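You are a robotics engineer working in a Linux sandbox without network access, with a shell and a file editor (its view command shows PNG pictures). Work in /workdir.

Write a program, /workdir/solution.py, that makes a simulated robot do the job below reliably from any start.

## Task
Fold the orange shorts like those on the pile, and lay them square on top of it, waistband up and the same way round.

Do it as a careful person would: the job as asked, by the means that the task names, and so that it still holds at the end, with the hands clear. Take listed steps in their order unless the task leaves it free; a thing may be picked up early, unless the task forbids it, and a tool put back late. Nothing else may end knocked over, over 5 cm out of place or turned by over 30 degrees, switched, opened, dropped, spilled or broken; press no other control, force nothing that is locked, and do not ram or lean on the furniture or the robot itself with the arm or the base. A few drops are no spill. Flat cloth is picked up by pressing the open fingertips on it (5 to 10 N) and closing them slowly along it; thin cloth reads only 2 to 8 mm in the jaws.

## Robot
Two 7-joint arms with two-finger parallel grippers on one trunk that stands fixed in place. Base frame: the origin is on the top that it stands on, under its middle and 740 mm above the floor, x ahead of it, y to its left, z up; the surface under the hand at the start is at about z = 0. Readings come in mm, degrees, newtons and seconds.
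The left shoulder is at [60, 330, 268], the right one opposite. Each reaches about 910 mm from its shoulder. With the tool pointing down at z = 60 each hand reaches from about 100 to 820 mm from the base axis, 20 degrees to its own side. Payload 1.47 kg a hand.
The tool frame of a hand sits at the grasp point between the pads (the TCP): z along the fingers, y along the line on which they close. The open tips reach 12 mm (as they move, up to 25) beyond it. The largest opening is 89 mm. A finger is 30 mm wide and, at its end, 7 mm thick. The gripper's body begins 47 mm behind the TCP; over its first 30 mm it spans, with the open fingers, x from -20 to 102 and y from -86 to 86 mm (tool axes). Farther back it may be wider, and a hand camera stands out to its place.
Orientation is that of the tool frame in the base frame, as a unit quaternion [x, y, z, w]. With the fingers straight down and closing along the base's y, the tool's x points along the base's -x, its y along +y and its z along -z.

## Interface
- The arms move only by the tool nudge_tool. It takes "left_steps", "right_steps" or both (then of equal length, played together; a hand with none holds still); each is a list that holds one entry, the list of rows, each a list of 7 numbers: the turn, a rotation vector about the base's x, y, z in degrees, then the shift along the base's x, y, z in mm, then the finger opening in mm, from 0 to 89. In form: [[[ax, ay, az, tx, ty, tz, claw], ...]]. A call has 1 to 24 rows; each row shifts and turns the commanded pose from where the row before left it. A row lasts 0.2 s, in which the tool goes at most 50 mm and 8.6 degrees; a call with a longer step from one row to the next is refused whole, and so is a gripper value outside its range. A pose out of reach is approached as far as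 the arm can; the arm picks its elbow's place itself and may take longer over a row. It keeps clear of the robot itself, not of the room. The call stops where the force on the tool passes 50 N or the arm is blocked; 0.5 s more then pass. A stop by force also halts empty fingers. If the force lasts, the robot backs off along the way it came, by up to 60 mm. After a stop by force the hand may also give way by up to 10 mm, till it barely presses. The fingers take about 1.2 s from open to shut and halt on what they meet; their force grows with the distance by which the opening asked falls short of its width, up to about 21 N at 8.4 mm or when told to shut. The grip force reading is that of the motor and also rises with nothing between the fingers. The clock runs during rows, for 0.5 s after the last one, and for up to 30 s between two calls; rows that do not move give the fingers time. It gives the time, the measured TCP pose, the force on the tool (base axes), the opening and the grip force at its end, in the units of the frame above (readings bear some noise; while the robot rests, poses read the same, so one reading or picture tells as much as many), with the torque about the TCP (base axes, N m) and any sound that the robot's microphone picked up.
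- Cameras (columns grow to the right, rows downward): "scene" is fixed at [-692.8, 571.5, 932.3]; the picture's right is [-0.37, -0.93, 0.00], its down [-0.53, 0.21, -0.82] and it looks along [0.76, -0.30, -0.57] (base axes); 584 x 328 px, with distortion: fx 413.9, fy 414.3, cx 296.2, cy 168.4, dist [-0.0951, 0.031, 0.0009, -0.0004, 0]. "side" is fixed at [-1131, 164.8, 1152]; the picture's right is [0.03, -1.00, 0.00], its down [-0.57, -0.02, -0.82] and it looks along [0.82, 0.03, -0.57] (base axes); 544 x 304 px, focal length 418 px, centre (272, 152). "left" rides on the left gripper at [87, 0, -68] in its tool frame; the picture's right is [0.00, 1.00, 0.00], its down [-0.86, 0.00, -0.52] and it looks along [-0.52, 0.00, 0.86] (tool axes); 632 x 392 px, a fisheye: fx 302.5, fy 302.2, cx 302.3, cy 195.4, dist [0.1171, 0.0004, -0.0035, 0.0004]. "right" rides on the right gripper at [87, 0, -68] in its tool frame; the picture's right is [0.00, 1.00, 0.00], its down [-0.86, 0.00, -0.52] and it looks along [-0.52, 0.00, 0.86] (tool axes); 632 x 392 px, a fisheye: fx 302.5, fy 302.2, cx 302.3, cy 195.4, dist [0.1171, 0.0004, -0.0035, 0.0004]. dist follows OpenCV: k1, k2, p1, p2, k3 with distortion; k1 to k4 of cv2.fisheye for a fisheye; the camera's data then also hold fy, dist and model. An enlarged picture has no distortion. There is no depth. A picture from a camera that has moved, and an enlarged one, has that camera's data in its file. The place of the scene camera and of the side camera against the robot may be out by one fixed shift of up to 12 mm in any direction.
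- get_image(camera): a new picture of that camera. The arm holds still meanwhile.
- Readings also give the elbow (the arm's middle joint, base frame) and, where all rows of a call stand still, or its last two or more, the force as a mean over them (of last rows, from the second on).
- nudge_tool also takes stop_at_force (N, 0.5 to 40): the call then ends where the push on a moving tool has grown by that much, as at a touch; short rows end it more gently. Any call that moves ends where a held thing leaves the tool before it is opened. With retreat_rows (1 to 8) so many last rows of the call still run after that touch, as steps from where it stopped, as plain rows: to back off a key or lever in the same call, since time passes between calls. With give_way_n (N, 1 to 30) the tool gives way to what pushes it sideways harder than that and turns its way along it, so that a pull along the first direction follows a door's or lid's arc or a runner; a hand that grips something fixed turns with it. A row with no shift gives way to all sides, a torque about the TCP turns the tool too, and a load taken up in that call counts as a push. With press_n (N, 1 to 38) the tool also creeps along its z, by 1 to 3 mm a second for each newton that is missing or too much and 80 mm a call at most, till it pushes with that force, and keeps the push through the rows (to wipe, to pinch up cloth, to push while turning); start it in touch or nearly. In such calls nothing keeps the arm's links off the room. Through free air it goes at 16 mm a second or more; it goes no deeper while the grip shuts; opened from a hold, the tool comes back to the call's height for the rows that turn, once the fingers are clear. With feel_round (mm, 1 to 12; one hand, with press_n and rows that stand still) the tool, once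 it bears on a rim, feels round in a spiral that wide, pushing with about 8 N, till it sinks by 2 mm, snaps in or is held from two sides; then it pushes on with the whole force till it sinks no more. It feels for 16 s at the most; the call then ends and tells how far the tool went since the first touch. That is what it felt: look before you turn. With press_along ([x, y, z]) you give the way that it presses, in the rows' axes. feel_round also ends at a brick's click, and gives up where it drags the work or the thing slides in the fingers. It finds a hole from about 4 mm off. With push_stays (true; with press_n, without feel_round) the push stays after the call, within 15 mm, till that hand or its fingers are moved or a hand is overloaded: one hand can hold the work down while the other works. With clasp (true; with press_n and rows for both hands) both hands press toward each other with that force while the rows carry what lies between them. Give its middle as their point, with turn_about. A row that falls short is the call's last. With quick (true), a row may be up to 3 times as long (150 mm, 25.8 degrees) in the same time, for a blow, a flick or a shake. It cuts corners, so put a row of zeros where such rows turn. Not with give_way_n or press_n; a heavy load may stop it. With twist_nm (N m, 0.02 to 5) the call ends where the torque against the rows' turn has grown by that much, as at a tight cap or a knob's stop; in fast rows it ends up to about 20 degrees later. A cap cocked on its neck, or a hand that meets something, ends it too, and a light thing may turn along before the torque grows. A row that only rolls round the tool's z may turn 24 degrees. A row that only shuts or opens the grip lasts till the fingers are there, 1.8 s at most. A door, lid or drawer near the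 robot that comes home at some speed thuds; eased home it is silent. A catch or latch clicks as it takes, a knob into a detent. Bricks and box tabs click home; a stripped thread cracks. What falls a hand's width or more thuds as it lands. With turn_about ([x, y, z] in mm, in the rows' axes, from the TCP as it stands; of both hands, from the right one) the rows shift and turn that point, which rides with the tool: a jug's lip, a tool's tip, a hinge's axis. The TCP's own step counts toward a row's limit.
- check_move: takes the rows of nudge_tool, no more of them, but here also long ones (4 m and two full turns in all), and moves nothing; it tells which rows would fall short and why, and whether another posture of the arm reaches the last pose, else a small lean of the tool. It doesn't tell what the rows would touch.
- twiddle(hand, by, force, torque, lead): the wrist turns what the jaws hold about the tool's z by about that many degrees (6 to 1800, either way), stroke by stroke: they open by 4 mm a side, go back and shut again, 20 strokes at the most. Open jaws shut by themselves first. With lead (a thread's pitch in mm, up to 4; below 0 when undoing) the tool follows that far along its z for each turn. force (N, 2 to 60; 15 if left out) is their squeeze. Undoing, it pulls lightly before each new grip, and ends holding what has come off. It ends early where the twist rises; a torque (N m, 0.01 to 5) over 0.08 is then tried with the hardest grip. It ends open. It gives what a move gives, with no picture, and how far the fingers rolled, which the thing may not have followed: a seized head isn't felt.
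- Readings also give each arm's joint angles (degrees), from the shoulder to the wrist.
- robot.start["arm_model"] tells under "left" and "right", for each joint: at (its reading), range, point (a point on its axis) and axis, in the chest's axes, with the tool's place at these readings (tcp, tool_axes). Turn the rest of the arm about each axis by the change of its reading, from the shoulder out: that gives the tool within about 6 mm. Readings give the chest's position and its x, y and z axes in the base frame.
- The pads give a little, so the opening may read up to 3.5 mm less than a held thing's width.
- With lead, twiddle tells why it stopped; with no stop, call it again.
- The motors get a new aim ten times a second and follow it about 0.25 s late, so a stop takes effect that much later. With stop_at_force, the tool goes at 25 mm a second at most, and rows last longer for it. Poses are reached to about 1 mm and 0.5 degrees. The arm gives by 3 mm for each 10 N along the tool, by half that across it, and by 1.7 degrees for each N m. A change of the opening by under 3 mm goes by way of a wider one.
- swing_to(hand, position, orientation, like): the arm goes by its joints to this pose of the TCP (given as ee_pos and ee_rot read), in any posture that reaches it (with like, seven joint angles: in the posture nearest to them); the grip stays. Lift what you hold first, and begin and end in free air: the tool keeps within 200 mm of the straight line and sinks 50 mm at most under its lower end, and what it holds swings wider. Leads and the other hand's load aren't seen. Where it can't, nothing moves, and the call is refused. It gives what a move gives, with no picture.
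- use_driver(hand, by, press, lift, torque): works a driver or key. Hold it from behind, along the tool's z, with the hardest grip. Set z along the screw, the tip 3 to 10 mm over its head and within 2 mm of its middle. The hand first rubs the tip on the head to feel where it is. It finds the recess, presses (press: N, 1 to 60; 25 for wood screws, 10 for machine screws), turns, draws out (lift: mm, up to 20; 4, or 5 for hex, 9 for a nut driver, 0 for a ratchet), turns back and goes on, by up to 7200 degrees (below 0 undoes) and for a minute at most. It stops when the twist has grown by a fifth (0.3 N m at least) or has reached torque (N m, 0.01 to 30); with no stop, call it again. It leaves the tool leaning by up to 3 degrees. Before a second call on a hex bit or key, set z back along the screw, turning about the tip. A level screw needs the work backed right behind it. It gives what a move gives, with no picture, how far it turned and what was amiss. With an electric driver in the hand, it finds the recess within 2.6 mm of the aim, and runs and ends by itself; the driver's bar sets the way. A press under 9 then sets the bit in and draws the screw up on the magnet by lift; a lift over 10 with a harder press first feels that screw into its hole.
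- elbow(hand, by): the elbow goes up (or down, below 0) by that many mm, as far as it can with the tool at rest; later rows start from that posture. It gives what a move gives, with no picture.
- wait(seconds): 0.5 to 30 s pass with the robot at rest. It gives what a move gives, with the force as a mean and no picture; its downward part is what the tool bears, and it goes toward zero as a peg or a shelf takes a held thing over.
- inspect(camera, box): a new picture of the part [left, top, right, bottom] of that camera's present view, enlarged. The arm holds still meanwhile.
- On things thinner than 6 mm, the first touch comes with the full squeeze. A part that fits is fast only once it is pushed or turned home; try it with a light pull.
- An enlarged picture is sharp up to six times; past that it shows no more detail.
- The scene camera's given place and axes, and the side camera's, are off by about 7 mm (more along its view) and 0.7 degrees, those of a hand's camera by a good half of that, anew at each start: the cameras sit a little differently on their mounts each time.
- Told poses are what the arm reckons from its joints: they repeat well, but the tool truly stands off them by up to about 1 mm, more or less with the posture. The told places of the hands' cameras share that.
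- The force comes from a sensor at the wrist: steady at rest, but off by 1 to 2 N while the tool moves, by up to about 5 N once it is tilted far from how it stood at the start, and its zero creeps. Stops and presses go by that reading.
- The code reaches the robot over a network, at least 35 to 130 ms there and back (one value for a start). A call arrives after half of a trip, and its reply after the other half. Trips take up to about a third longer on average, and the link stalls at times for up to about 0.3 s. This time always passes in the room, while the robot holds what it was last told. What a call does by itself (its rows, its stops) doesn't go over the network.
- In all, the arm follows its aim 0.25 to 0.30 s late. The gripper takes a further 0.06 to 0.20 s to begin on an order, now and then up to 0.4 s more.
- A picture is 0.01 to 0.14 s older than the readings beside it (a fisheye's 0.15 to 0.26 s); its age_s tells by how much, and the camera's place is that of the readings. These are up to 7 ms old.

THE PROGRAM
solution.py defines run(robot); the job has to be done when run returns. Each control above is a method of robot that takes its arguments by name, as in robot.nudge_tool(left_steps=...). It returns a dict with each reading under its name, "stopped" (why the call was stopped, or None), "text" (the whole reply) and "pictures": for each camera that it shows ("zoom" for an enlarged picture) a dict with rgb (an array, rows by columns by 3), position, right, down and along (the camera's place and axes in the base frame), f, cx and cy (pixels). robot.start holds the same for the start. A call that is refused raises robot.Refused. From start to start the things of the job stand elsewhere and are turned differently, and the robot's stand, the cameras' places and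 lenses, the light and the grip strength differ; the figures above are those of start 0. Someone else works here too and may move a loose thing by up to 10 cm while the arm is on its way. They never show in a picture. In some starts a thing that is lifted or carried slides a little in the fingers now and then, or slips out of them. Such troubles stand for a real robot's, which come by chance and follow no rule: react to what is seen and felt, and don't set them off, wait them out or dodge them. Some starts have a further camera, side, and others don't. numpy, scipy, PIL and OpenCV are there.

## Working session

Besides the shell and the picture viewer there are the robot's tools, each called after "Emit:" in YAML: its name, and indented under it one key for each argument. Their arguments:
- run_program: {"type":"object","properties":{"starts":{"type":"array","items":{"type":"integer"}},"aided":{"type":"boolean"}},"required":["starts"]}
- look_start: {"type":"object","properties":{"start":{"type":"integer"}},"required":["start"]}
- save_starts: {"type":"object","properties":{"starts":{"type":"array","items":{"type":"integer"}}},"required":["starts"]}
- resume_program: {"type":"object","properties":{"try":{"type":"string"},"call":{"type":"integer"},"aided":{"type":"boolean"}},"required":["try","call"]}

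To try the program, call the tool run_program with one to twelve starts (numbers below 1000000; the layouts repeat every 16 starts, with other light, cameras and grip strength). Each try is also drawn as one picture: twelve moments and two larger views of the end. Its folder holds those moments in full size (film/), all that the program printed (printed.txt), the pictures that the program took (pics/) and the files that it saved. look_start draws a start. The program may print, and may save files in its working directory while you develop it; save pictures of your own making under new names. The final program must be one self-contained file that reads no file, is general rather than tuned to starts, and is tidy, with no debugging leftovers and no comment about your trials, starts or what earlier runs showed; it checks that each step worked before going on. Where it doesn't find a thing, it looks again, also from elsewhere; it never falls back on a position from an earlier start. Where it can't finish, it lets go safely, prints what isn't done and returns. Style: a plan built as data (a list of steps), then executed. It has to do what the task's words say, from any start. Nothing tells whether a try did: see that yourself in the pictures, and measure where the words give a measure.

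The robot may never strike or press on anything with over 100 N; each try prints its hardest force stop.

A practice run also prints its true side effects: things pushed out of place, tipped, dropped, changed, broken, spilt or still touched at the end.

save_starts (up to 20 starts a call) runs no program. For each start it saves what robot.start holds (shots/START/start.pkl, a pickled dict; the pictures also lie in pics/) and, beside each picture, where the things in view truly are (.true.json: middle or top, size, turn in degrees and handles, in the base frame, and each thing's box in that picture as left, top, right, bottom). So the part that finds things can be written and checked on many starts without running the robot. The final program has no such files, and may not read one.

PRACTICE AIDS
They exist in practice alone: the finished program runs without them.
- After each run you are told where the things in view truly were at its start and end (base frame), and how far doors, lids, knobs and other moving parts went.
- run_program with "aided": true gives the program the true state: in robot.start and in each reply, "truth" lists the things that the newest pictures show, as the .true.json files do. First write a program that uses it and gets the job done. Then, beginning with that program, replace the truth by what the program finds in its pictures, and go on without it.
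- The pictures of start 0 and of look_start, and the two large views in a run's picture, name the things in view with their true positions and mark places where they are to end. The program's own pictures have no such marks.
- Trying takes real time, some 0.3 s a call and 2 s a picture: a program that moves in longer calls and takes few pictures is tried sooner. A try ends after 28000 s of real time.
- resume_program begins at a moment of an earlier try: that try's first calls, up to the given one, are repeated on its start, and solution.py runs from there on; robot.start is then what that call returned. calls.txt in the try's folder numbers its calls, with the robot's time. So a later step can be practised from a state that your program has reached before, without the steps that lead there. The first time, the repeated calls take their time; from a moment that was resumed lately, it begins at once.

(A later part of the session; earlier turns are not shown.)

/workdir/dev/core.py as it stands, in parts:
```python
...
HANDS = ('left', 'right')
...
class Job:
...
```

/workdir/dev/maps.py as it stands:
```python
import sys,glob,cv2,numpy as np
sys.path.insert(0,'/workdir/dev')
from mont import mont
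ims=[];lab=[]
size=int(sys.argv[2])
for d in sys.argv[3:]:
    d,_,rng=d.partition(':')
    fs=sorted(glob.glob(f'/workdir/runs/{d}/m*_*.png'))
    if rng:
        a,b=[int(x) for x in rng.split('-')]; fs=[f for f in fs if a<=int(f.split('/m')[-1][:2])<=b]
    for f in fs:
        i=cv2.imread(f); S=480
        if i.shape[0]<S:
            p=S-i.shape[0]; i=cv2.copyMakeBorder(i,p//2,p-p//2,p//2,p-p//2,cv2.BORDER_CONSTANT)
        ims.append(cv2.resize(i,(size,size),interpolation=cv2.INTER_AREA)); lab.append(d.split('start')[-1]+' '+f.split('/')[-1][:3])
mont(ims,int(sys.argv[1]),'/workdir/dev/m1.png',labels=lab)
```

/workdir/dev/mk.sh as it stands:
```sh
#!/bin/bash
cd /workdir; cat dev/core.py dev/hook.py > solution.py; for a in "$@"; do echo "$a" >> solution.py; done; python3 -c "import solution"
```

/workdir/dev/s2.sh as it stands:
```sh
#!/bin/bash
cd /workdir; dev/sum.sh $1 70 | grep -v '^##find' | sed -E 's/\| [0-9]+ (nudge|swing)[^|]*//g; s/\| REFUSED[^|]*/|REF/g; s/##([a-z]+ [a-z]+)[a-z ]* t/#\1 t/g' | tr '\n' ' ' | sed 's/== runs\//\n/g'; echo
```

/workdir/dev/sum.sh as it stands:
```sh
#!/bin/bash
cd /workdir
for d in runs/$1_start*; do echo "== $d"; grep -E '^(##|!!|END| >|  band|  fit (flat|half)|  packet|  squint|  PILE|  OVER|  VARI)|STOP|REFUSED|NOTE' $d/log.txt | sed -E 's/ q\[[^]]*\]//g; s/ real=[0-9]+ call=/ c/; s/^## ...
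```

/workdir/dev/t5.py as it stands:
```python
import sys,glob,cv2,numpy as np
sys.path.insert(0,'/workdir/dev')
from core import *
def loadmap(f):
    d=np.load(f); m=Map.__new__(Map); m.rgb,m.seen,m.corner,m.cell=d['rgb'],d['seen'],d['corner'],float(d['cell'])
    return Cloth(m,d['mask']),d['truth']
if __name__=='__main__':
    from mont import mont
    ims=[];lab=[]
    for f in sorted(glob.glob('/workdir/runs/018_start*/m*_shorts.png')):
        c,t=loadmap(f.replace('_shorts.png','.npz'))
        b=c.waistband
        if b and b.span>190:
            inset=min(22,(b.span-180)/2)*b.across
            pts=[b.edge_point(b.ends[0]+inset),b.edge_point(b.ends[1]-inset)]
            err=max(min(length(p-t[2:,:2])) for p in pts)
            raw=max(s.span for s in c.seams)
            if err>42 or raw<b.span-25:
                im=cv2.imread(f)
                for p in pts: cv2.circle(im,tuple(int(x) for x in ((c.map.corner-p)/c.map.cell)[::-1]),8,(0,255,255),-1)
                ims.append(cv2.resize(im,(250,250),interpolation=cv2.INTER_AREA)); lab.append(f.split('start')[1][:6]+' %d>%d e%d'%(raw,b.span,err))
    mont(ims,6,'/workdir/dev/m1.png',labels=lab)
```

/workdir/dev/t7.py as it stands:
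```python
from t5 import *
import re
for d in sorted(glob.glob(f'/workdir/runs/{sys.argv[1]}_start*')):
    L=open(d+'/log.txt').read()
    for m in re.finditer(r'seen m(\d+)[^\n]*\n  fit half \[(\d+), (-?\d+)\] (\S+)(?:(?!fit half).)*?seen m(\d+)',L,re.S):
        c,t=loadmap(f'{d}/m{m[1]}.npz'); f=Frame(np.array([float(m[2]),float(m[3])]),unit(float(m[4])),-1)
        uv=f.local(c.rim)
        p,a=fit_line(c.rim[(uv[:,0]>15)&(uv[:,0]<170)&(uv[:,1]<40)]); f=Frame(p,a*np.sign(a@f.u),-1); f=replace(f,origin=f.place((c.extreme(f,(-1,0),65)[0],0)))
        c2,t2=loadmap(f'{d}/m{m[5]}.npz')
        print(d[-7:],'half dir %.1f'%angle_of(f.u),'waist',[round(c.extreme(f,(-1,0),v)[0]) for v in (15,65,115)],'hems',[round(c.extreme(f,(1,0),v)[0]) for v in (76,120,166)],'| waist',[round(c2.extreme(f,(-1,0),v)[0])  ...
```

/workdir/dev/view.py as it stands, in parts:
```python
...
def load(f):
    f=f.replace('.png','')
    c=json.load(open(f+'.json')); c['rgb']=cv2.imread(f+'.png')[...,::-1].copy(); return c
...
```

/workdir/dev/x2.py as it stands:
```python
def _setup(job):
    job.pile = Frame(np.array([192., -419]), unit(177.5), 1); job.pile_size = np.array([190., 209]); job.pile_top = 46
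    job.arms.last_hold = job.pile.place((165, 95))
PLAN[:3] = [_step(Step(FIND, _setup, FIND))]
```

```bash
cd /workdir; python3 - <<'E'
import pickle,glob,numpy as np
from scipy.spatial.transform import Rotation as R
for f in sorted(glob.glob('shots/*/start.pkl'))[:40]:
    s=pickle.load(open(f,'rb'))
    o=[]
    for h in('left','right'):
        r=R.from_quat(s[h+'_ee_rot']);p=s['pictures'][h]
        o.append(np.round(r.inv().apply(np.array(p['position'])-s[h+'_ee_pos'])).tolist()+np.round(r.inv().apply(p['along']),2).tolist()+[round(p['f'])])
    print(f,o)
E
cat >> dev/x2.py <<'E'
_init = Job.__init__
def _i(self, robot):
    robot.start = dict(robot.start); robot.start['pictures'] = {h: robot.get_image(camera=h)['pictures'][h] for h in HANDS}
    _init(self, robot)
Job.__init__ = _i
E
dev/mk.sh "TROUBLES=2" "T_MAX=560" "$(cat dev/x2.py)"
```

```text
shots/0/start.pkl [[87.0, -0.0, -68.0, -0.52, -0.0, 0.86, 302], [88.0, -1.0, -67.0, -0.52, -0.0, 0.86, 302]]
shots/1/start.pkl [[87.0, 1.0, -68.0, -0.52, -0.0, 0.86, 302], [85.0, 0.0, -67.0, -0.52, -0.0, 0.86, 302]]
shots/10/start.pkl [[87.0, 0.0, -68.0, -0.52, 0.0, 0.86, 302], [86.0, 1.0, -67.0, -0.52, 0.0, 0.86, 302]]
shots/11/start.pkl [[87.0, 0.0, -68.0, -0.52, -0.0, 0.86, 302], [87.0, 2.0, -67.0, -0.52, -0.0, 0.86, 302]]
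shots/12/start.pkl [[87.0, 0.0, -68.0, -0.52, -0.0, 0.86, 302], [85.0, 1.0, -67.0, -0.52, -0.0, 0.85, 302]]
shots/13/start.pkl [[86.0, -0.0, -68.0, -0.52, 0.0, 0.86, 302], [87.0, -1.0, -67.0, -0.52, -0.0, 0.86, 302]]
shots/14/start.pkl [[86.0, 0.0, -68.0, -0.52, 0.0, 0.86, 302], [85.0, -0.0, -67.0, -0.52, -0.0, 0.86, 302]]
shots/15/start.pkl [[86.0, -0.0, -68.0, -0.52, 0.0, 0.86, 302], [86.0, -1.0, -67.0, -0.52, 0.0, 0.86, 302]]
shots/2/start.pkl [[87.0, 0.0, -68.0, -0.52, -0.0, 0.86, 302], [86.0, 1.0, -67.0, -0.52, -0.0, 0.86, 302]]
shots/3/start.pkl [[86.0, 0.0, -68.0, -0.52, 0.0, 0.86, 302], [85.0, -1.0, -67.0, -0.52, 0.0, 0.86, 302]]
shots/4/start.pkl [[87.0, -0.0, -68.0, -0.52, 0.0, 0.86, 302], [87.0, 2.0, -67.0, -0.52, 0.0, 0.86, 302]]
shots/5/start.pkl [[86.0, -0.0, -68.0, -0.52, 0.0, 0.86, 302], [88.0, -1.0, -67.0, -0.52, 0.0, 0.86, 302]]
shots/6/start.pkl [[86.0, -1.0, -68.0, -0.52, 0.0, 0.86, 302], [88.0, -0.0, -67.0, -0.52, -0.0, 0.86, 302]]
shots/7/start.pkl [[87.0, -0.0, -68.0, -0.52, 0.0, 0.86, 302], [88.0, 0.0, -67.0, -0.52, 0.0, 0.86, 302]]
shots/8/start.pkl [[86.0, 0.0, -68.0, -0.52, 0.0, 0.86, 302], [85.0, -1.0, -67.0, -0.52, 0.0, 0.86, 302]]
shots/9/start.pkl [[87.0, -0.0, -68.0, -0.52, 0.0, 0.86, 302], [87.0, -0.0, -67.0, -0.52, -0.0, 0.86, 302]]
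```

Emit:
resume_program:
  try: "runs/019_start21"
  call: 111
  aided: true

```text
start 21: the program ran to its end; ended at 561 s after 150 calls; force stops 0; side effects: none; picture: runs/021_start21/film.png
truly, at the start (base frame, mm): orange shorts middle [101.0, 160.0, 33.0], its own corners (two of the hem, then the upper outer ends) [[142.0, 154.0, 1.0], [124.0, 235.0, 2.0], [73.0, 198.0, 1.0], [75.0, 157.0, 1.0]], the middle of its top edge [1.0, 145.0, 6.0], 25% lying open; blue t-shirt middle [340.0, 261.0, 29.0], its own corners (two of the hem, then the upper outer ends) [[442.0, 213.0, 2.0], [343.0, 324.0, 1.0], [343.0, 303.0, 20.0], [376.0, 181.0, 1.0]], the middle of its top edge [272.0, 283.0, 5.0], 21% lying open; blue plug middle [499.0, 581.0, 7.0], turned -90.0 degrees
truly, at the end (base frame, mm): orange shorts middle [420.0, -74.0, 5.0], its own corners (two of the hem, then the upper outer ends) [[568.0, 112.0, 19.0], [571.0, -265.0, 7.0], [258.0, -198.0, 2.0], [258.0, 50.0, 8.0]], the middle of its top edge [257.0, -75.0, 2.0], 93% lying open; blue t-shirt middle [340.0, 261.0, 28.0], its own corners (two of the hem, then the upper outer ends) [[442.0, 213.0, 2.0], [343.0, 324.0, 1.0], [343.0, 303.0, 20.0], [376.0, 181.0, 1.0]], the middle of its top edge [272.0, 283.0, 5.0], 21% lying open; folded orange shorts middle [97.0, -519.0, 38.0], turned -92.0 degrees; folded orange shorts middle [93.0, -519.0, 7.0], turned -94.0 degrees; folded orange shorts middle [88.0, -528.0, 22.0], turned -91.0 degrees
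```

```bash
cd /workdir; grep -v "^   [0-9]" runs/021_start21/log.txt | cut -c1-200; cat runs/021_start21/printed.txt
```

```text
## find the shorts and the pile t=216 real=5 call=2
## keep the pile free t=216 real=5 call=2
 pile m01 [95, -509] [([97, -519, 38], -92.0), ([88, -528, 22], -91.0), ([93, -519, 7], -94.0)] T[[416,-48,10],[476,-261,9],[473,-310,56],[423,-156,35]] n[469,-187,54] open 0.42 top 68.0
  fit folded [201, -419] 178.2 1 iou 0.963 gap 10
  PILE [ 201.5 -418.3] 177.6 [191, 211] top 46
## open the shorts out t=249 real=224 call=14
 seen m02 [450, -215] area 48 T[[416,-48,10],[476,-261,9],[473,-310,56],[423,-156,35]] n[469,-187,54] open 0.42 top 68.0
  band None False
 > draw_out
 seen m03 [400, -176] area 52 T[[501,-404,8],[327,-40,10],[424,19,16],[305,-152,21]] n[371,-65,45] open 0.46 top 67.0
  band None False
 > spread
 seen m04 [467, -20] area 70 T[[592,-255,11],[294,44,9],[588,133,22],[423,-11,26]] n[511,65,10] open 0.61 top 37.0
  band None False
 > spread
 seen m05 [465, -54] area 54 T[[579,-265,4],[574,123,20],[343,31,9],[407,-71,2]] n[331,-94,17] open 0.48 top 45.0
  band None False
 > draw_out
 seen m06 [438, -247] area 65 T[[337,-191,2],[433,-205,11],[592,-349,15],[470,-317,24]] n[490,-401,11] open 0.57 top 51.0
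  band 142 False
 > spread
 seen m07 [492, -59] area 59 T[[534,115,10],[342,-104,19],[629,-179,18],[422,-156,16]] n[527,-218,28] open 0.5 top 46.0
  band 166 False
 > spread
 seen m08 [494, -46] area 54 T[[503,124,12],[583,-239,22],[348,-92,6],[471,51,3]] n[384,12,24] open 0.48 top 45.0
  band None False
 > draw_out
 seen m09 [407, -224] area 51 T[[332,-68,1],[291,-168,10],[492,-402,15],[487,-205,1]] n[508,-294,4] open 0.45 top 53.0
  band None False
 > spread
 seen m10 [470, -99] area 75 T[[561,116,2],[282,-178,15],[588,-257,13],[467,-79,2]] n[533,-177,2] open 0.65 top 44.0
  band None False
 > spread
 seen m11 [486, -54] area 62 T[[588,122,1],[583,-249,21],[367,-148,1],[414,89,20]] n[375,-33,12] open 0.54 top 49.0
  band 251 True
## lay them flat t=532 real=1893 call=137
 > hang_by_waist
  band 251 True
END real=2045
```

View /workdir/runs/021_start21/film.png

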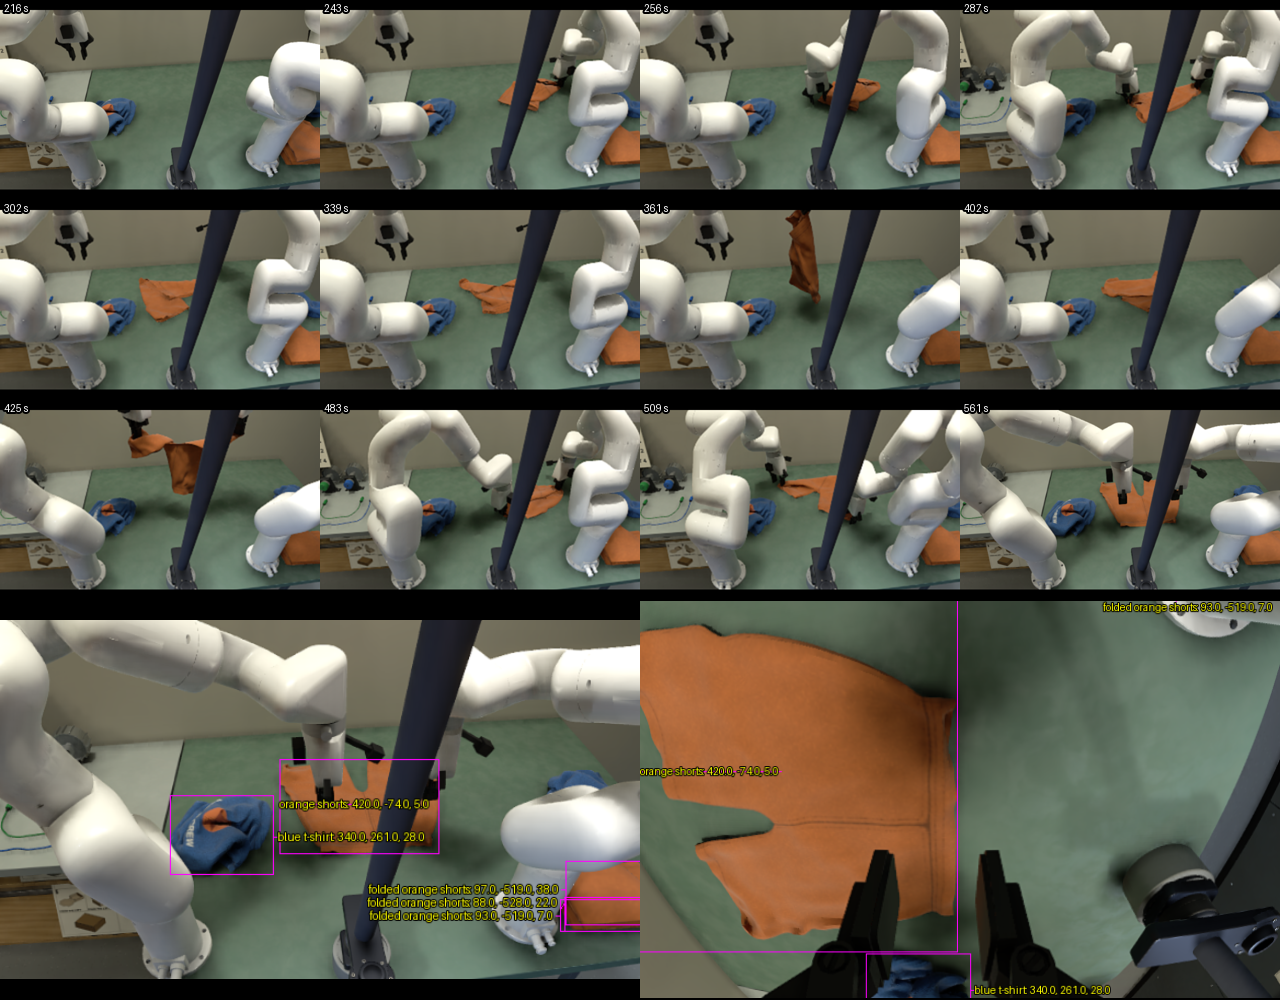

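```bash
cd /workdir; dev/mk.sh "TROUBLES=2" "T_MAX=420"
```

```text
(no output)
```

Emit:
run_program:
  starts: [36,41,42,43,46,35,38,39,40,44,47,37]
  aided: true

```text
start 36: the program ran to its end; ended at 256 s after 125 calls; force stops 0; side effects: none; picture: runs/022_start36/film.png
truly, at the start (base frame, mm): orange shorts middle [45.0, 150.0, 33.0], its own corners (two of the hem, then the upper outer ends) [[4.0, 156.0, 1.0], [22.0, 75.0, 2.0], [73.0, 112.0, 1.0], [71.0, 153.0, 1.0]], the middle of its top edge [145.0, 165.0, 6.0], 25% lying open; blue t-shirt middle [290.0, 260.0, 29.0], its own corners (two of the hem, then the upper outer ends) [[392.0, 212.0, 2.0], [293.0, 324.0, 1.0], [293.0, 303.0, 20.0], [326.0, 181.0, 1.0]], the middle of its top edge [222.0, 283.0, 5.0], 21% lying open; blue plug middle [449.0, 581.0, 7.0], turned -90.0 degrees
truly, at the end (base frame, mm): orange shorts middle [50.0, -510.0, 58.0], its own corners (two of the hem, then the upper outer ends) [[82.0, -623.0, 55.0], [114.0, -607.0, 44.0], [139.0, -548.0, 47.0], [145.0, -555.0, 68.0]], the middle of its top edge [162.0, -437.0, 59.0], 31% lying open; blue t-shirt middle [290.0, 260.0, 29.0], its own corners (two of the hem, then the upper outer ends) [[392.0, 212.0, 2.0], [293.0, 324.0, 1.0], [293.0, 303.0, 20.0], [326.0, 181.0, 1.0]], the middle of its top edge [222.0, 283.0, 5.0], 21% lying open; blue plug middle [449.0, 581.0, 7.0], turned -90.0 degrees; blue t-shirt middle [276.0, -627.0, 28.0], its own corners (two of the hem, then the upper outer ends) [[298.0, -545.0, 2.0], [375.0, -710.0, 9.0], [252.0, -684.0, 1.0], [259.0, -600.0, 1.0]], the middle of its top edge [256.0, -692.0, 3.0], 20% lying open
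The shorts lie folded on the pile.

start 41: the program ran to its end; ended at 274 s after 128 calls; force stops 0; side effects: none; picture: runs/022_start41/film.png
truly, at the start (base frame, mm): orange shorts middle [51.0, 160.0, 33.0], its own corners (two of the hem, then the upper outer ends) [[92.0, 154.0, 1.0], [74.0, 235.0, 2.0], [23.0, 198.0, 1.0], [25.0, 157.0, 1.0]], the middle of its top edge [-49.0, 145.0, 6.0], 25% lying open; blue plug middle [449.0, 581.0, 7.0], turned -90.0 degrees; blue t-shirt middle [290.0, 260.0, 29.0], its own corners (two of the hem, then the upper outer ends) [[392.0, 212.0, 2.0], [293.0, 324.0, 1.0], [293.0, 303.0, 20.0], [326.0, 181.0, 1.0]], the middle of its top edge [222.0, 283.0, 5.0], 21% lying open
truly, at the end (base frame, mm): orange shorts middle [46.0, -566.0, 58.0], its own corners (two of the hem, then the upper outer ends) [[106.0, -662.0, 48.0], [97.0, -673.0, 46.0], [146.0, -607.0, 72.0], [121.0, -557.0, 52.0]], the middle of its top edge [152.0, -487.0, 59.0], 31% lying open; blue t-shirt middle [290.0, 260.0, 29.0], its own corners (two of the hem, then the upper outer ends) [[392.0, 212.0, 2.0], [293.0, 324.0, 1.0], [293.0, 303.0, 20.0], [326.0, 181.0, 1.0]], the middle of its top edge [222.0, 283.0, 5.0], 21% lying open; blue plug middle [449.0, 581.0, 7.0], turned -90.0 degrees; blue t-shirt middle [275.0, -628.0, 26.0], its own corners (two of the hem, then the upper outer ends) [[298.0, -545.0, 2.0], [375.0, -710.0, 9.0], [252.0, -684.0, 1.0], [259.0, -600.0, 1.0]], the middle of its top edge [256.0, -692.0, 3.0], 21% lying open
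The shorts lie folded on the pile.

start 42: the program ran to its end; ended at 270 s after 132 calls; force stops 0; side effects: none; picture: runs/022_start42/film.png
truly, at the start (base frame, mm): orange shorts middle [51.0, 160.0, 33.0], its own corners (two of the hem, then the upper outer ends) [[92.0, 154.0, 1.0], [74.0, 235.0, 2.0], [23.0, 198.0, 1.0], [25.0, 157.0, 1.0]], the middle of its top edge [-49.0, 145.0, 6.0], 25% lying open; blue plug middle [449.0, 581.0, 7.0], turned -90.0 degrees; blue t-shirt middle [290.0, 261.0, 29.0], its own corners (two of the hem, then the upper outer ends) [[392.0, 213.0, 2.0], [293.0, 324.0, 1.0], [293.0, 303.0, 20.0], [326.0, 181.0, 1.0]], the middle of its top edge [222.0, 283.0, 5.0], 21% lying open
truly, at the end (base frame, mm): orange shorts middle [46.0, -559.0, 58.0], its own corners (two of the hem, then the upper outer ends) [[118.0, -645.0, 64.0], [88.0, -640.0, 50.0], [135.0, -609.0, 73.0], [135.0, -592.0, 53.0]], the middle of its top edge [151.0, -485.0, 58.0], 29% lying open; blue t-shirt middle [290.0, 261.0, 29.0], its own corners (two of the hem, then the upper outer ends) [[392.0, 213.0, 2.0], [293.0, 324.0, 1.0], [293.0, 303.0, 20.0], [326.0, 181.0, 1.0]], the middle of its top edge [222.0, 283.0, 5.0], 21% lying open; blue plug middle [449.0, 581.0, 7.0], turned -90.0 degrees; blue t-shirt middle [276.0, -627.0, 27.0], its own corners (two of the hem, then the upper outer ends) [[298.0, -545.0, 2.0], [376.0, -710.0, 9.0], [253.0, -684.0, 1.0], [259.0, -600.0, 1.0]], the middle of its top edge [256.0, -692.0, 3.0], 21% lying open
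The shorts lie folded on the pile.

start 43: the program ran to its end; ended at 230 s after 111 calls; force stops 0; side effects: none; picture: runs/022_start43/film.png
truly, at the start (base frame, mm): orange shorts middle [51.0, 160.0, 33.0], its own corners (two of the hem, then the upper outer ends) [[92.0, 154.0, 1.0], [74.0, 235.0, 2.0], [23.0, 198.0, 1.0], [25.0, 157.0, 1.0]], the middle of its top edge [-49.0, 145.0, 6.0], 25% lying open; blue t-shirt middle [290.0, 260.0, 29.0], its own corners (two of the hem, then the upper outer ends) [[392.0, 212.0, 2.0], [293.0, 324.0, 1.0], [293.0, 303.0, 20.0], [326.0, 181.0, 1.0]], the middle of its top edge [222.0, 283.0, 5.0], 21% lying open; blue plug middle [449.0, 581.0, 7.0], turned -90.0 degrees
truly, at the end (base frame, mm): orange shorts middle [43.0, -557.0, 59.0], its own corners (two of the hem, then the upper outer ends) [[106.0, -658.0, 62.0], [95.0, -661.0, 53.0], [130.0, -605.0, 70.0], [127.0, -575.0, 51.0]], the middle of its top edge [150.0, -485.0, 55.0], 30% lying open; blue t-shirt middle [290.0, 260.0, 29.0], its own corners (two of the hem, then the upper outer ends) [[392.0, 212.0, 2.0], [293.0, 324.0, 1.0], [293.0, 303.0, 20.0], [326.0, 181.0, 1.0]], the middle of its top edge [222.0, 283.0, 5.0], 21% lying open; blue plug middle [449.0, 581.0, 7.0], turned -90.0 degrees; blue t-shirt middle [275.0, -627.0, 27.0], its own corners (two of the hem, then the upper outer ends) [[298.0, -545.0, 2.0], [375.0, -710.0, 9.0], [253.0, -684.0, 1.0], [259.0, -600.0, 1.0]], the middle of its top edge [256.0, -692.0, 3.0], 21% lying open
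The shorts lie folded on the pile.

start 46: the program ran to its end; ended at 271 s after 125 calls; force stops 0; side effects: none; picture: runs/022_start46/film.png
truly, at the start (base frame, mm): orange shorts middle [45.0, 150.0, 33.0], its own corners (two of the hem, then the upper outer ends) [[4.0, 156.0, 1.0], [22.0, 75.0, 2.0], [73.0, 112.0, 1.0], [71.0, 153.0, 1.0]], the middle of its top edge [145.0, 165.0, 6.0], 25% lying open; blue plug middle [449.0, 581.0, 7.0], turned -90.0 degrees; blue t-shirt middle [290.0, 261.0, 29.0], its own corners (two of the hem, then the upper outer ends) [[392.0, 213.0, 2.0], [293.0, 324.0, 1.0], [293.0, 303.0, 20.0], [326.0, 181.0, 1.0]], the middle of its top edge [222.0, 283.0, 5.0], 21% lying open
truly, at the end (base frame, mm): orange shorts middle [42.0, -508.0, 58.0], its own corners (two of the hem, then the upper outer ends) [[77.0, -596.0, 47.0], [108.0, -606.0, 47.0], [134.0, -546.0, 50.0], [144.0, -534.0, 73.0]], the middle of its top edge [149.0, -428.0, 53.0], 30% lying open; blue t-shirt middle [290.0, 261.0, 29.0], its own corners (two of the hem, then the upper outer ends) [[392.0, 213.0, 2.0], [293.0, 324.0, 1.0], [293.0, 303.0, 20.0], [326.0, 181.0, 1.0]], the middle of its top edge [222.0, 283.0, 5.0], 21% lying open; blue plug middle [449.0, 581.0, 7.0], turned -90.0 degrees; blue t-shirt middle [276.0, -627.0, 28.0], its own corners (two of the hem, then the upper outer ends) [[298.0, -545.0, 2.0], [376.0, -710.0, 9.0], [253.0, -684.0, 1.0], [259.0, -600.0, 1.0]], the middle of its top edge [256.0, -692.0, 3.0], 20% lying open
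The shorts lie folded on the pile.

start 35: the program ran to its end; ended at 233 s after 111 calls; force stops 0; side effects: none; picture: runs/022_start35/film.png
truly, at the start (base frame, mm): orange shorts middle [101.0, 160.0, 33.0], its own corners (two of the hem, then the upper outer ends) [[142.0, 154.0, 1.0], [124.0, 235.0, 2.0], [73.0, 198.0, 1.0], [75.0, 157.0, 1.0]], the middle of its top edge [1.0, 145.0, 6.0], 25% lying open; blue plug middle [499.0, 581.0, 7.0], turned -90.0 degrees; blue t-shirt middle [340.0, 260.0, 29.0], its own corners (two of the hem, then the upper outer ends) [[442.0, 212.0, 2.0], [343.0, 324.0, 1.0], [343.0, 303.0, 20.0], [376.0, 181.0, 1.0]], the middle of its top edge [272.0, 283.0, 5.0], 21% lying open
truly, at the end (base frame, mm): orange shorts middle [94.0, -540.0, 57.0], its own corners (two of the hem, then the upper outer ends) [[176.0, -618.0, 46.0], [145.0, -626.0, 50.0], [198.0, -564.0, 75.0], [192.0, -555.0, 49.0]], the middle of its top edge [190.0, -449.0, 55.0], 31% lying open; blue t-shirt middle [340.0, 260.0, 29.0], its own corners (two of the hem, then the upper outer ends) [[442.0, 212.0, 2.0], [343.0, 324.0, 1.0], [343.0, 303.0, 20.0], [376.0, 181.0, 1.0]], the middle of its top edge [272.0, 283.0, 5.0], 21% lying open; blue t-shirt middle [326.0, -627.0, 28.0], its own corners (two of the hem, then the upper outer ends) [[348.0, -545.0, 2.0], [425.0, -710.0, 9.0], [302.0, -684.0, 1.0], [309.0, -600.0, 1.0]], the middle of its top edge [306.0, -692.0, 3.0], 20% lying open; folded orange shorts middle [104.0, -551.0, 38.0], turned -82.0 degrees; blue plug middle [499.0, 581.0, 7.0], turned -90.0 degrees
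The shorts lie folded on the pile.

start 38: the program ran to its end; ended at 422 s after 212 calls; force stops 0; side effects: crew shorts is still touched; picture: runs/022_start38/film.png
truly, at the start (base frame, mm): orange shorts middle [95.0, 150.0, 33.0], its own corners (two of the hem, then the upper outer ends) [[54.0, 156.0, 1.0], [72.0, 75.0, 2.0], [123.0, 112.0, 1.0], [121.0, 153.0, 1.0]], the middle of its top edge [195.0, 165.0, 6.0], 25% lying open; blue plug middle [499.0, 581.0, 7.0], turned -90.0 degrees; blue t-shirt middle [340.0, 260.0, 29.0], its own corners (two of the hem, then the upper outer ends) [[442.0, 212.0, 2.0], [343.0, 324.0, 1.0], [343.0, 303.0, 20.0], [376.0, 181.0, 1.0]], the middle of its top edge [272.0, 283.0, 5.0], 21% lying open
truly, at the end (base frame, mm): orange shorts middle [410.0, -63.0, 244.0], its own corners (two of the hem, then the upper outer ends) [[454.0, -222.0, 92.0], [483.0, 94.0, 101.0], [381.0, 53.0, 399.0], [381.0, -177.0, 401.0]], the middle of its top edge [399.0, -64.0, 343.0], 23% lying open; blue t-shirt middle [340.0, 260.0, 29.0], its own corners (two of the hem, then the upper outer ends) [[442.0, 212.0, 2.0], [343.0, 324.0, 1.0], [343.0, 303.0, 20.0], [376.0, 181.0, 1.0]], the middle of its top edge [272.0, 283.0, 5.0], 21% lying open
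lay them flat: the shorts would not lie flat

start 39: the program ran to its end; ended at 298 s after 143 calls; force stops 0; side effects: none; picture: runs/022_start39/film.png
truly, at the start (base frame, mm): orange shorts middle [101.0, 160.0, 33.0], its own corners (two of the hem, then the upper outer ends) [[142.0, 154.0, 1.0], [124.0, 235.0, 2.0], [73.0, 198.0, 1.0], [75.0, 157.0, 1.0]], the middle of its top edge [1.0, 145.0, 6.0], 25% lying open; blue t-shirt middle [340.0, 261.0, 29.0], its own corners (two of the hem, then the upper outer ends) [[442.0, 213.0, 2.0], [343.0, 324.0, 1.0], [343.0, 303.0, 20.0], [376.0, 181.0, 1.0]], the middle of its top edge [272.0, 283.0, 5.0], 21% lying open; blue plug middle [499.0, 581.0, 7.0], turned -90.0 degrees
truly, at the end (base frame, mm): orange shorts middle [86.0, -540.0, 58.0], its own corners (two of the hem, then the upper outer ends) [[158.0, -642.0, 50.0], [136.0, -622.0, 47.0], [172.0, -562.0, 77.0], [182.0, -566.0, 53.0]], the middle of its top edge [180.0, -454.0, 52.0], 30% lying open; blue t-shirt middle [340.0, 261.0, 28.0], its own corners (two of the hem, then the upper outer ends) [[442.0, 213.0, 2.0], [343.0, 324.0, 1.0], [343.0, 303.0, 20.0], [376.0, 181.0, 1.0]], the middle of its top edge [272.0, 283.0, 5.0], 21% lying open; blue t-shirt middle [326.0, -627.0, 28.0], its own corners (two of the hem, then the upper outer ends) [[348.0, -545.0, 2.0], [426.0, -710.0, 9.0], [303.0, -684.0, 1.0], [309.0, -600.0, 1.0]], the middle of its top edge [306.0, -692.0, 3.0], 20% lying open; folded orange shorts middle [96.0, -548.0, 38.0], turned -85.0 degrees
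The shorts lie folded on the pile.

start 40: the program ran to its end; ended at 229 s after 111 calls; force stops 0; side effects: none; picture: runs/022_start40/film.png
truly, at the start (base frame, mm): orange shorts middle [101.0, 160.0, 33.0], its own corners (two of the hem, then the upper outer ends) [[142.0, 154.0, 1.0], [124.0, 235.0, 2.0], [73.0, 198.0, 1.0], [75.0, 157.0, 1.0]], the middle of its top edge [1.0, 145.0, 6.0], 25% lying open; blue plug middle [499.0, 581.0, 7.0], turned -90.0 degrees; blue t-shirt middle [340.0, 260.0, 29.0], its own corners (two of the hem, then the upper outer ends) [[442.0, 212.0, 2.0], [343.0, 324.0, 1.0], [343.0, 303.0, 20.0], [376.0, 181.0, 1.0]], the middle of its top edge [272.0, 283.0, 5.0], 21% lying open; blue t-shirt middle [326.0, -627.0, 28.0], its own corners (two of the hem, then the upper outer ends) [[348.0, -545.0, 2.0], [425.0, -710.0, 9.0], [302.0, -684.0, 1.0], [309.0, -600.0, 1.0]], the middle of its top edge [306.0, -692.0, 3.0], 20% lying open
truly, at the end (base frame, mm): orange shorts middle [109.0, -500.0, 58.0], its own corners (two of the hem, then the upper outer ends) [[176.0, -599.0, 53.0], [155.0, -607.0, 46.0], [206.0, -549.0, 66.0], [199.0, -512.0, 50.0]], the middle of its top edge [219.0, -424.0, 57.0], 32% lying open; blue t-shirt middle [340.0, 260.0, 29.0], its own corners (two of the hem, then the upper outer ends) [[442.0, 212.0, 2.0], [343.0, 324.0, 1.0], [343.0, 303.0, 20.0], [376.0, 181.0, 1.0]], the middle of its top edge [272.0, 283.0, 5.0], 21% lying open; folded orange shorts middle [116.0, -511.0, 38.0], turned -90.0 degrees; blue t-shirt middle [326.0, -627.0, 28.0], its own corners (two of the hem, then the upper outer ends) [[348.0, -545.0, 2.0], [425.0, -710.0,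 9.0], [302.0, -684.0, 1.0], [309.0, -600.0, 1.0]], the middle of its top edge [306.0, -692.0, 3.0], 20% lying open; folded orange shorts middle [108.0, -522.0, 22.0], turned -89.0 degrees; folded orange shorts middle [112.0, -514.0, 7.0], turned -91.0 degrees
The shorts lie folded on the pile.

start 44: the program ran to its end; ended at 219 s after 110 calls; force stops 0; side effects: none; picture: runs/022_start44/film.png
truly, at the start (base frame, mm): orange shorts middle [101.0, 160.0, 33.0], its own corners (two of the hem, then the upper outer ends) [[142.0, 154.0, 1.0], [124.0, 235.0, 2.0], [73.0, 198.0, 1.0], [75.0, 157.0, 1.0]], the middle of its top edge [1.0, 145.0, 6.0], 25% lying open; blue plug middle [499.0, 581.0, 7.0], turned -90.0 degrees; blue t-shirt middle [340.0, 261.0, 29.0], its own corners (two of the hem, then the upper outer ends) [[442.0, 213.0, 2.0], [343.0, 324.0, 1.0], [343.0, 303.0, 20.0], [376.0, 181.0, 1.0]], the middle of its top edge [272.0, 283.0, 5.0], 21% lying open
truly, at the end (base frame, mm): orange shorts middle [86.0, -499.0, 58.0], its own corners (two of the hem, then the upper outer ends) [[161.0, -587.0, 52.0], [112.0, -562.0, 49.0], [187.0, -525.0, 71.0], [181.0, -527.0, 46.0]], the middle of its top edge [187.0, -419.0, 48.0], 30% lying open; blue t-shirt middle [340.0, 261.0, 29.0], its own corners (two of the hem, then the upper outer ends) [[442.0, 213.0, 2.0], [343.0, 324.0, 1.0], [343.0, 303.0, 20.0], [376.0, 181.0, 1.0]], the middle of its top edge [272.0, 283.0, 5.0], 21% lying open; folded orange shorts middle [102.0, -514.0, 38.0], turned -86.0 degrees; blue t-shirt middle [326.0, -627.0, 28.0], its own corners (two of the hem, then the upper outer ends) [[348.0, -545.0, 2.0], [426.0, -710.0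, 9.0], [303.0, -684.0, 1.0], [309.0, -600.0, 1.0]], the middle of its top edge [306.0, -692.0, 3.0], 20% lying open; folded orange shorts middle [95.0, -524.0, 22.0], turned -85.0 degrees; folded orange shorts middle [99.0, -519.0, 7.0], turned -88.0 degrees
The shorts lie folded on the pile.

start 47: the program ran to its end; ended at 421 s after 197 calls; force stops 0; side effects: crew shorts is still touched; picture: runs/022_start47/film.png
truly, at the start (base frame, mm): orange shorts middle [101.0, 160.0, 33.0], its own corners (two of the hem, then the upper outer ends) [[142.0, 154.0, 1.0], [124.0, 235.0, 2.0], [73.0, 198.0, 1.0], [75.0, 157.0, 1.0]], the middle of its top edge [1.0, 145.0, 6.0], 25% lying open; blue t-shirt middle [340.0, 261.0, 29.0], its own corners (two of the hem, then the upper outer ends) [[442.0, 213.0, 2.0], [343.0, 324.0, 1.0], [343.0, 303.0, 20.0], [376.0, 181.0, 1.0]], the middle of its top edge [272.0, 283.0, 5.0], 21% lying open; blue plug middle [499.0, 581.0, 7.0], turned -90.0 degrees
truly, at the end (base frame, mm): orange shorts middle [363.0, 9.0, 217.0], its own corners (two of the hem, then the upper outer ends) [[350.0, 20.0, 486.0], [394.0, 68.0, 29.0], [345.0, -8.0, 37.0], [321.0, -41.0, 174.0]], the middle of its top edge [291.0, 18.0, 121.0], 16% lying open; blue t-shirt middle [340.0, 261.0, 28.0], its own corners (two of the hem, then the upper outer ends) [[442.0, 213.0, 2.0], [343.0, 324.0, 1.0], [343.0, 303.0, 20.0], [376.0, 181.0, 1.0]], the middle of its top edge [272.0, 283.0, 5.0], 21% lying open
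check the pile: the waistband does not lie along that of the pile

start 37: the program ran to its end; ended at 258 s after 128 calls; force stops 0; side effects: none; picture: runs/022_start37/film.png
truly, at the start (base frame, mm): orange shorts middle [101.0, 160.0, 33.0], its own corners (two of the hem, then the upper outer ends) [[142.0, 154.0, 1.0], [124.0, 235.0, 2.0], [73.0, 198.0, 1.0], [75.0, 157.0, 1.0]], the middle of its top edge [1.0, 145.0, 6.0], 25% lying open; blue plug middle [499.0, 581.0, 7.0], turned -90.0 degrees; blue t-shirt middle [340.0, 260.0, 29.0], its own corners (two of the hem, then the upper outer ends) [[442.0, 212.0, 2.0], [343.0, 324.0, 1.0], [343.0, 303.0, 20.0], [376.0, 181.0, 1.0]], the middle of its top edge [272.0, 283.0, 5.0], 21% lying open
truly, at the end (base frame, mm): orange shorts middle [89.0, -506.0, 58.0], its own corners (two of the hem, then the upper outer ends) [[152.0, -604.0, 52.0], [124.0, -601.0, 48.0], [185.0, -557.0, 68.0], [180.0, -530.0, 46.0]], the middle of its top edge [200.0, -433.0, 57.0], 31% lying open; blue t-shirt middle [340.0, 260.0, 28.0], its own corners (two of the hem, then the upper outer ends) [[442.0, 212.0, 2.0], [343.0, 324.0, 1.0], [343.0, 303.0, 20.0], [376.0, 181.0, 1.0]], the middle of its top edge [272.0, 283.0, 5.0], 21% lying open; folded orange shorts middle [97.0, -519.0, 38.0], turned -92.0 degrees; blue t-shirt middle [326.0, -627.0, 28.0], its own corners (two of the hem, then the upper outer ends) [[348.0, -545.0, 2.0], [425.0, -710.0, 9.0], [302.0, -684.0, 1.0], [309.0, -600.0, 1.0]], the middle of its top edge [306.0, -692.0, 3.0], 20% lying open; folded orange shorts middle [88.0, -529.0, 22.0], turned -91.0 degrees
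The shorts lie folded on the pile.
```

```bash
cd /workdir; dev/s2.sh 022 | cut -c1-420; python3 dev/ends.py 022 4 340 "(-1,)"; cd dev; python3 t7.py 022; cat ends.py
```

```text
022_start35 #open the t36 c18|b-|D|b-|D|b186-|S|b235+|#lay them t118 c57|W|b235+|flat0.956g12 #fold leg t152 c74|flat0.956g12|#fold the t173 c81|half0.935g22 #measure the t194 c92|#lay them t196 c95| packet [244, -49] -0.2 [167, 214]|#check the t226 c107| OVERHANG [4, 3, 1, -4]|#take the t229 c110|END real=1709| 
022_start36 #open the t35 c18|b-|D|b-|D|b203-|S|b-|S|b239+|#lay them t152 c71|W|b239+|flat0.938g14 #fold leg t181 c88|flat0.938g14|#fold the t201 c95|half0.944g18 #measure the t222 c106|#lay them t224 c109| packet [245, -60] 2.7 [168, 215]|#check the t250 c121| OVERHANG [3, 5, -1, -4]|#take the t253 c124|END real=1827| 
022_start37 #open the t34 c18|b-|D|b-|D|b196-|S|b243+|#lay them t117 c57|W|b243+|flat0.910g18|b244+|W|b244+|flat0.958g15 #fold leg t177 c91|flat0.958g15|#fold the t200 c98|half0.939g24 #measure the t222 c109|#lay them t223 c112| packet [222, -53] -3.9 [167, 216]|#check the t251 c124| OVERHANG [3, 5, -1, -6]|#take the t254 c127|END real=1749| 
022_start38 #open the t34 c18|b-|D|b-|D|b-|S|b207+|#lay them t116 c57|W|b207+|flat0.792g35|S|W|b245+|flat0.830g60|S|W|b246+|flat0.934g13|b247+|W|b247+|flat0.887g19|S|W|b260+|flat0.905g16|b-|S|!! Trouble('the shorts would not lie flat')|R #open the t403 c202|b259+|#lay them t404 c205|W|b259+|END real=2631| 
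022_start39 #open the t35 c18|b-|D|b-|D|b186-|S|b220+|#lay them t118 c57|W|b220+|flat0.861g31|b-|S|W|b249+|flat0.947g12 #fold leg t221 c106|flat0.947g12|#fold the t240 c113|half0.923g13 #measure the t263 c124|#lay them t264 c127| packet [248, -67] -0.1 [161, 208]|#check the t291 c139| OVERHANG [1, 4, 0, -1]|#take the t294 c142|END real=1976| 
022_start40 #open the t34 c18|b-|D|b-|D|b-|S|b241+|#lay them t116 c57|W|b241+|flat0.957g14 #fold leg t151 c73|flat0.957g14|REF|#fold the t170 c81|half0.942g20 #measure the t194 c92|#lay them t195 c95| packet [257, -58] 2.6 [171, 216]|#check the t222 c107| OVERHANG [6, 6, 2, -3]|#take the t225 c110|END real=1615| 
022_start41 #open the t33 c18|b-|D|b-|D|b195-|S|b199+|#lay them t123 c57|W|b199+|flat0.950g21|b233+|W|b233+|flat0.944g18 #fold leg t194 c91|flat0.944g18|#fold the t216 c98|half0.933g24 #measure the t237 c109|#lay them t239 c112| packet [247, -54] 3.9 [164, 219]|#check the t267 c124| OVERHANG [1, 6, 0, -4]|#take the t270 c127|END real=1909| 
022_start42 #open the t40 c23|b-|D|b-|D|b177-|S|b246+|#lay them t127 c63|W|b246+|flat0.939g26|b257+|W|b257+|flat0.956g18 #fold leg t190 c95|flat0.956g18|#fold the t210 c102|half0.934g15 #measure the t233 c113|#lay them t235 c116| packet [216, -65] -5.4 [162, 208]|#check the t264 c128| OVERHANG [1, -1, 2, -3]|#take the t267 c131|END real=1902| 
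022_start43 #open the t34 c18|b-|D|b-|D|b-|S|b241+|#lay them t116 c57|W|b241+|flat0.936g18 #fold leg t146 c74|flat0.936g18|#fold the t169 c81|half0.931g10 #measure the t191 c92|#lay them t193 c95| packet [249, -54] -1.1 [165, 210]|#check the t223 c107| OVERHANG [0, 1, -3, -3]|#take the t226 c110|END real=1668| 
022_start44 #open the t34 c18|b-|D|b-|D|b182-|S|b252+|#lay them t117 c57|W|b252+|flat0.959g10 #fold leg t147 c74|flat0.959g10|#fold the t163 c81|half0.927g14 #measure the t185 c92|#lay them t186 c95| packet [248, -59] -1.5 [174, 213]|#check the t213 c106| OVERHANG [2, 5, 5, -4]|#take the t216 c109|END real=1493| 
022_start46 #open the t35 c18|b-|D|b-|D|b-|S|b-|S|b223+|#lay them t155 c71|W|b223+|flat0.946g11 #fold leg t194 c88|flat0.946g11|#fold the t212 c95|half0.945g12 #measure the t234 c106|#lay them t237 c109| packet [248, -66] -0.1 [168, 208]|#check the t264 c121| OVERHANG [8, -1, -1, -3]|#take the t267 c124|END real=1850| 
022_start47 #open the t34 c18|b-|D|b-|D|b-|S|b226+|#lay them t116 c58|W|b226+|flat0.924g22|b245+|W|b245+|flat0.938g14 #fold leg t186 c92|flat0.938g14|#fold the t208 c99|half0.930g20 #measure the t234 c110|#lay them t236 c113| packet [240, -57] -2.0 [163, 203]|#check the t262 c125|!! Trouble('the waistband does not lie along that of the pile')| OVERHANG [1, 1, -1, -6]|R|#keep the t268 c130| PILE [ 218.6 -423.6] 174.8 
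start35 half dir -1.4 waist [6, 0, 0] hems [317, 318, 323] | waist [-7, -3, -2] fold [158, 160, 162, 161, 162] side [-1, -4, -7]
start36 half dir 2.4 waist [194, 0, -5] hems [313, 316, 320] | waist [-2, -1, -4] fold [159, 163, 164, 163, 163] side [0, -2, -2]
start37 half dir -4.5 waist [-3, 0, -2] hems [321, 322, 324] | waist [-1, 0, -3] fold [159, 161, 162, 162, 161] side [-1, -2, -5]
start39 half dir -1.3 waist [-3, 0, -1] hems [316, 317, 318] | waist [-7, 0, -2] fold [152, 154, 155, 155, 155] side [0, -1, -6]
start40 half dir 2.1 waist [2, 0, -2] hems [321, 321, 324] | waist [-4, -1, -1] fold [162, 166, 167, 166, 165] side [1, 0, -2]
start41 half dir 3.9 waist [4, 0, 1] hems [314, 313, 312] | waist [-5, -2, 0] fold [156, 159, 159, 158, 157] side [-1, -3, -4]
start42 half dir -5.3 waist [-2, 0, 1] hems [324, 325, 326] | waist [-1, 1, 0] fold [160, 161, 160, 159, 158] side [0, -2, -7]
start43 half dir -1.1 waist [-1, 0, 3] hems [316, 319, 320] | waist [-4, -1, -6] fold [150, 155, 155, 156, 155] side [0, 0, 0]
start44 half dir -0.2 waist [8, 0, -1] hems [326, 327, 327] | waist [-2, -5, -3] fold [166, 168, 167, 165, 164] side [-3, -6, -2]
start46 half dir -0.6 waist [132, 0, -1] hems [318, 322, 326] | waist [-1, 2, 0] fold [163, 166, 167, 166, 166] side [1, 1, -1]
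start47 half dir -2.2 waist [15, 0, 3] hems [316, 319, 322] | waist [-4, -5, -11] fold [150, 150, 151, 150, 149] side [0, -3, 1]
import glob,subprocess,re,sys
args=[]
for d in sorted(glob.glob(f'/workdir/runs/{sys.argv[1]}_start*')):
    L=open(d+'/log.txt').read()
    for m in re.finditer('OVERHANG',L):
        ks=re.findall(r'(seen|pile) m(\d+)',L[:m.start()])
        ks=[int(k) for _,k in ks]
        pick=[ks[i] for i in eval(sys.argv[4] if len(sys.argv)>4 else '(-5,-4,-2,-1)')]
        args+=[f'{d.split("/")[-1]}:{k}-{k}' for k in pick]
subprocess.run(['python3','/workdir/dev/maps.py',sys.argv[2],sys.argv[3],*args])
```

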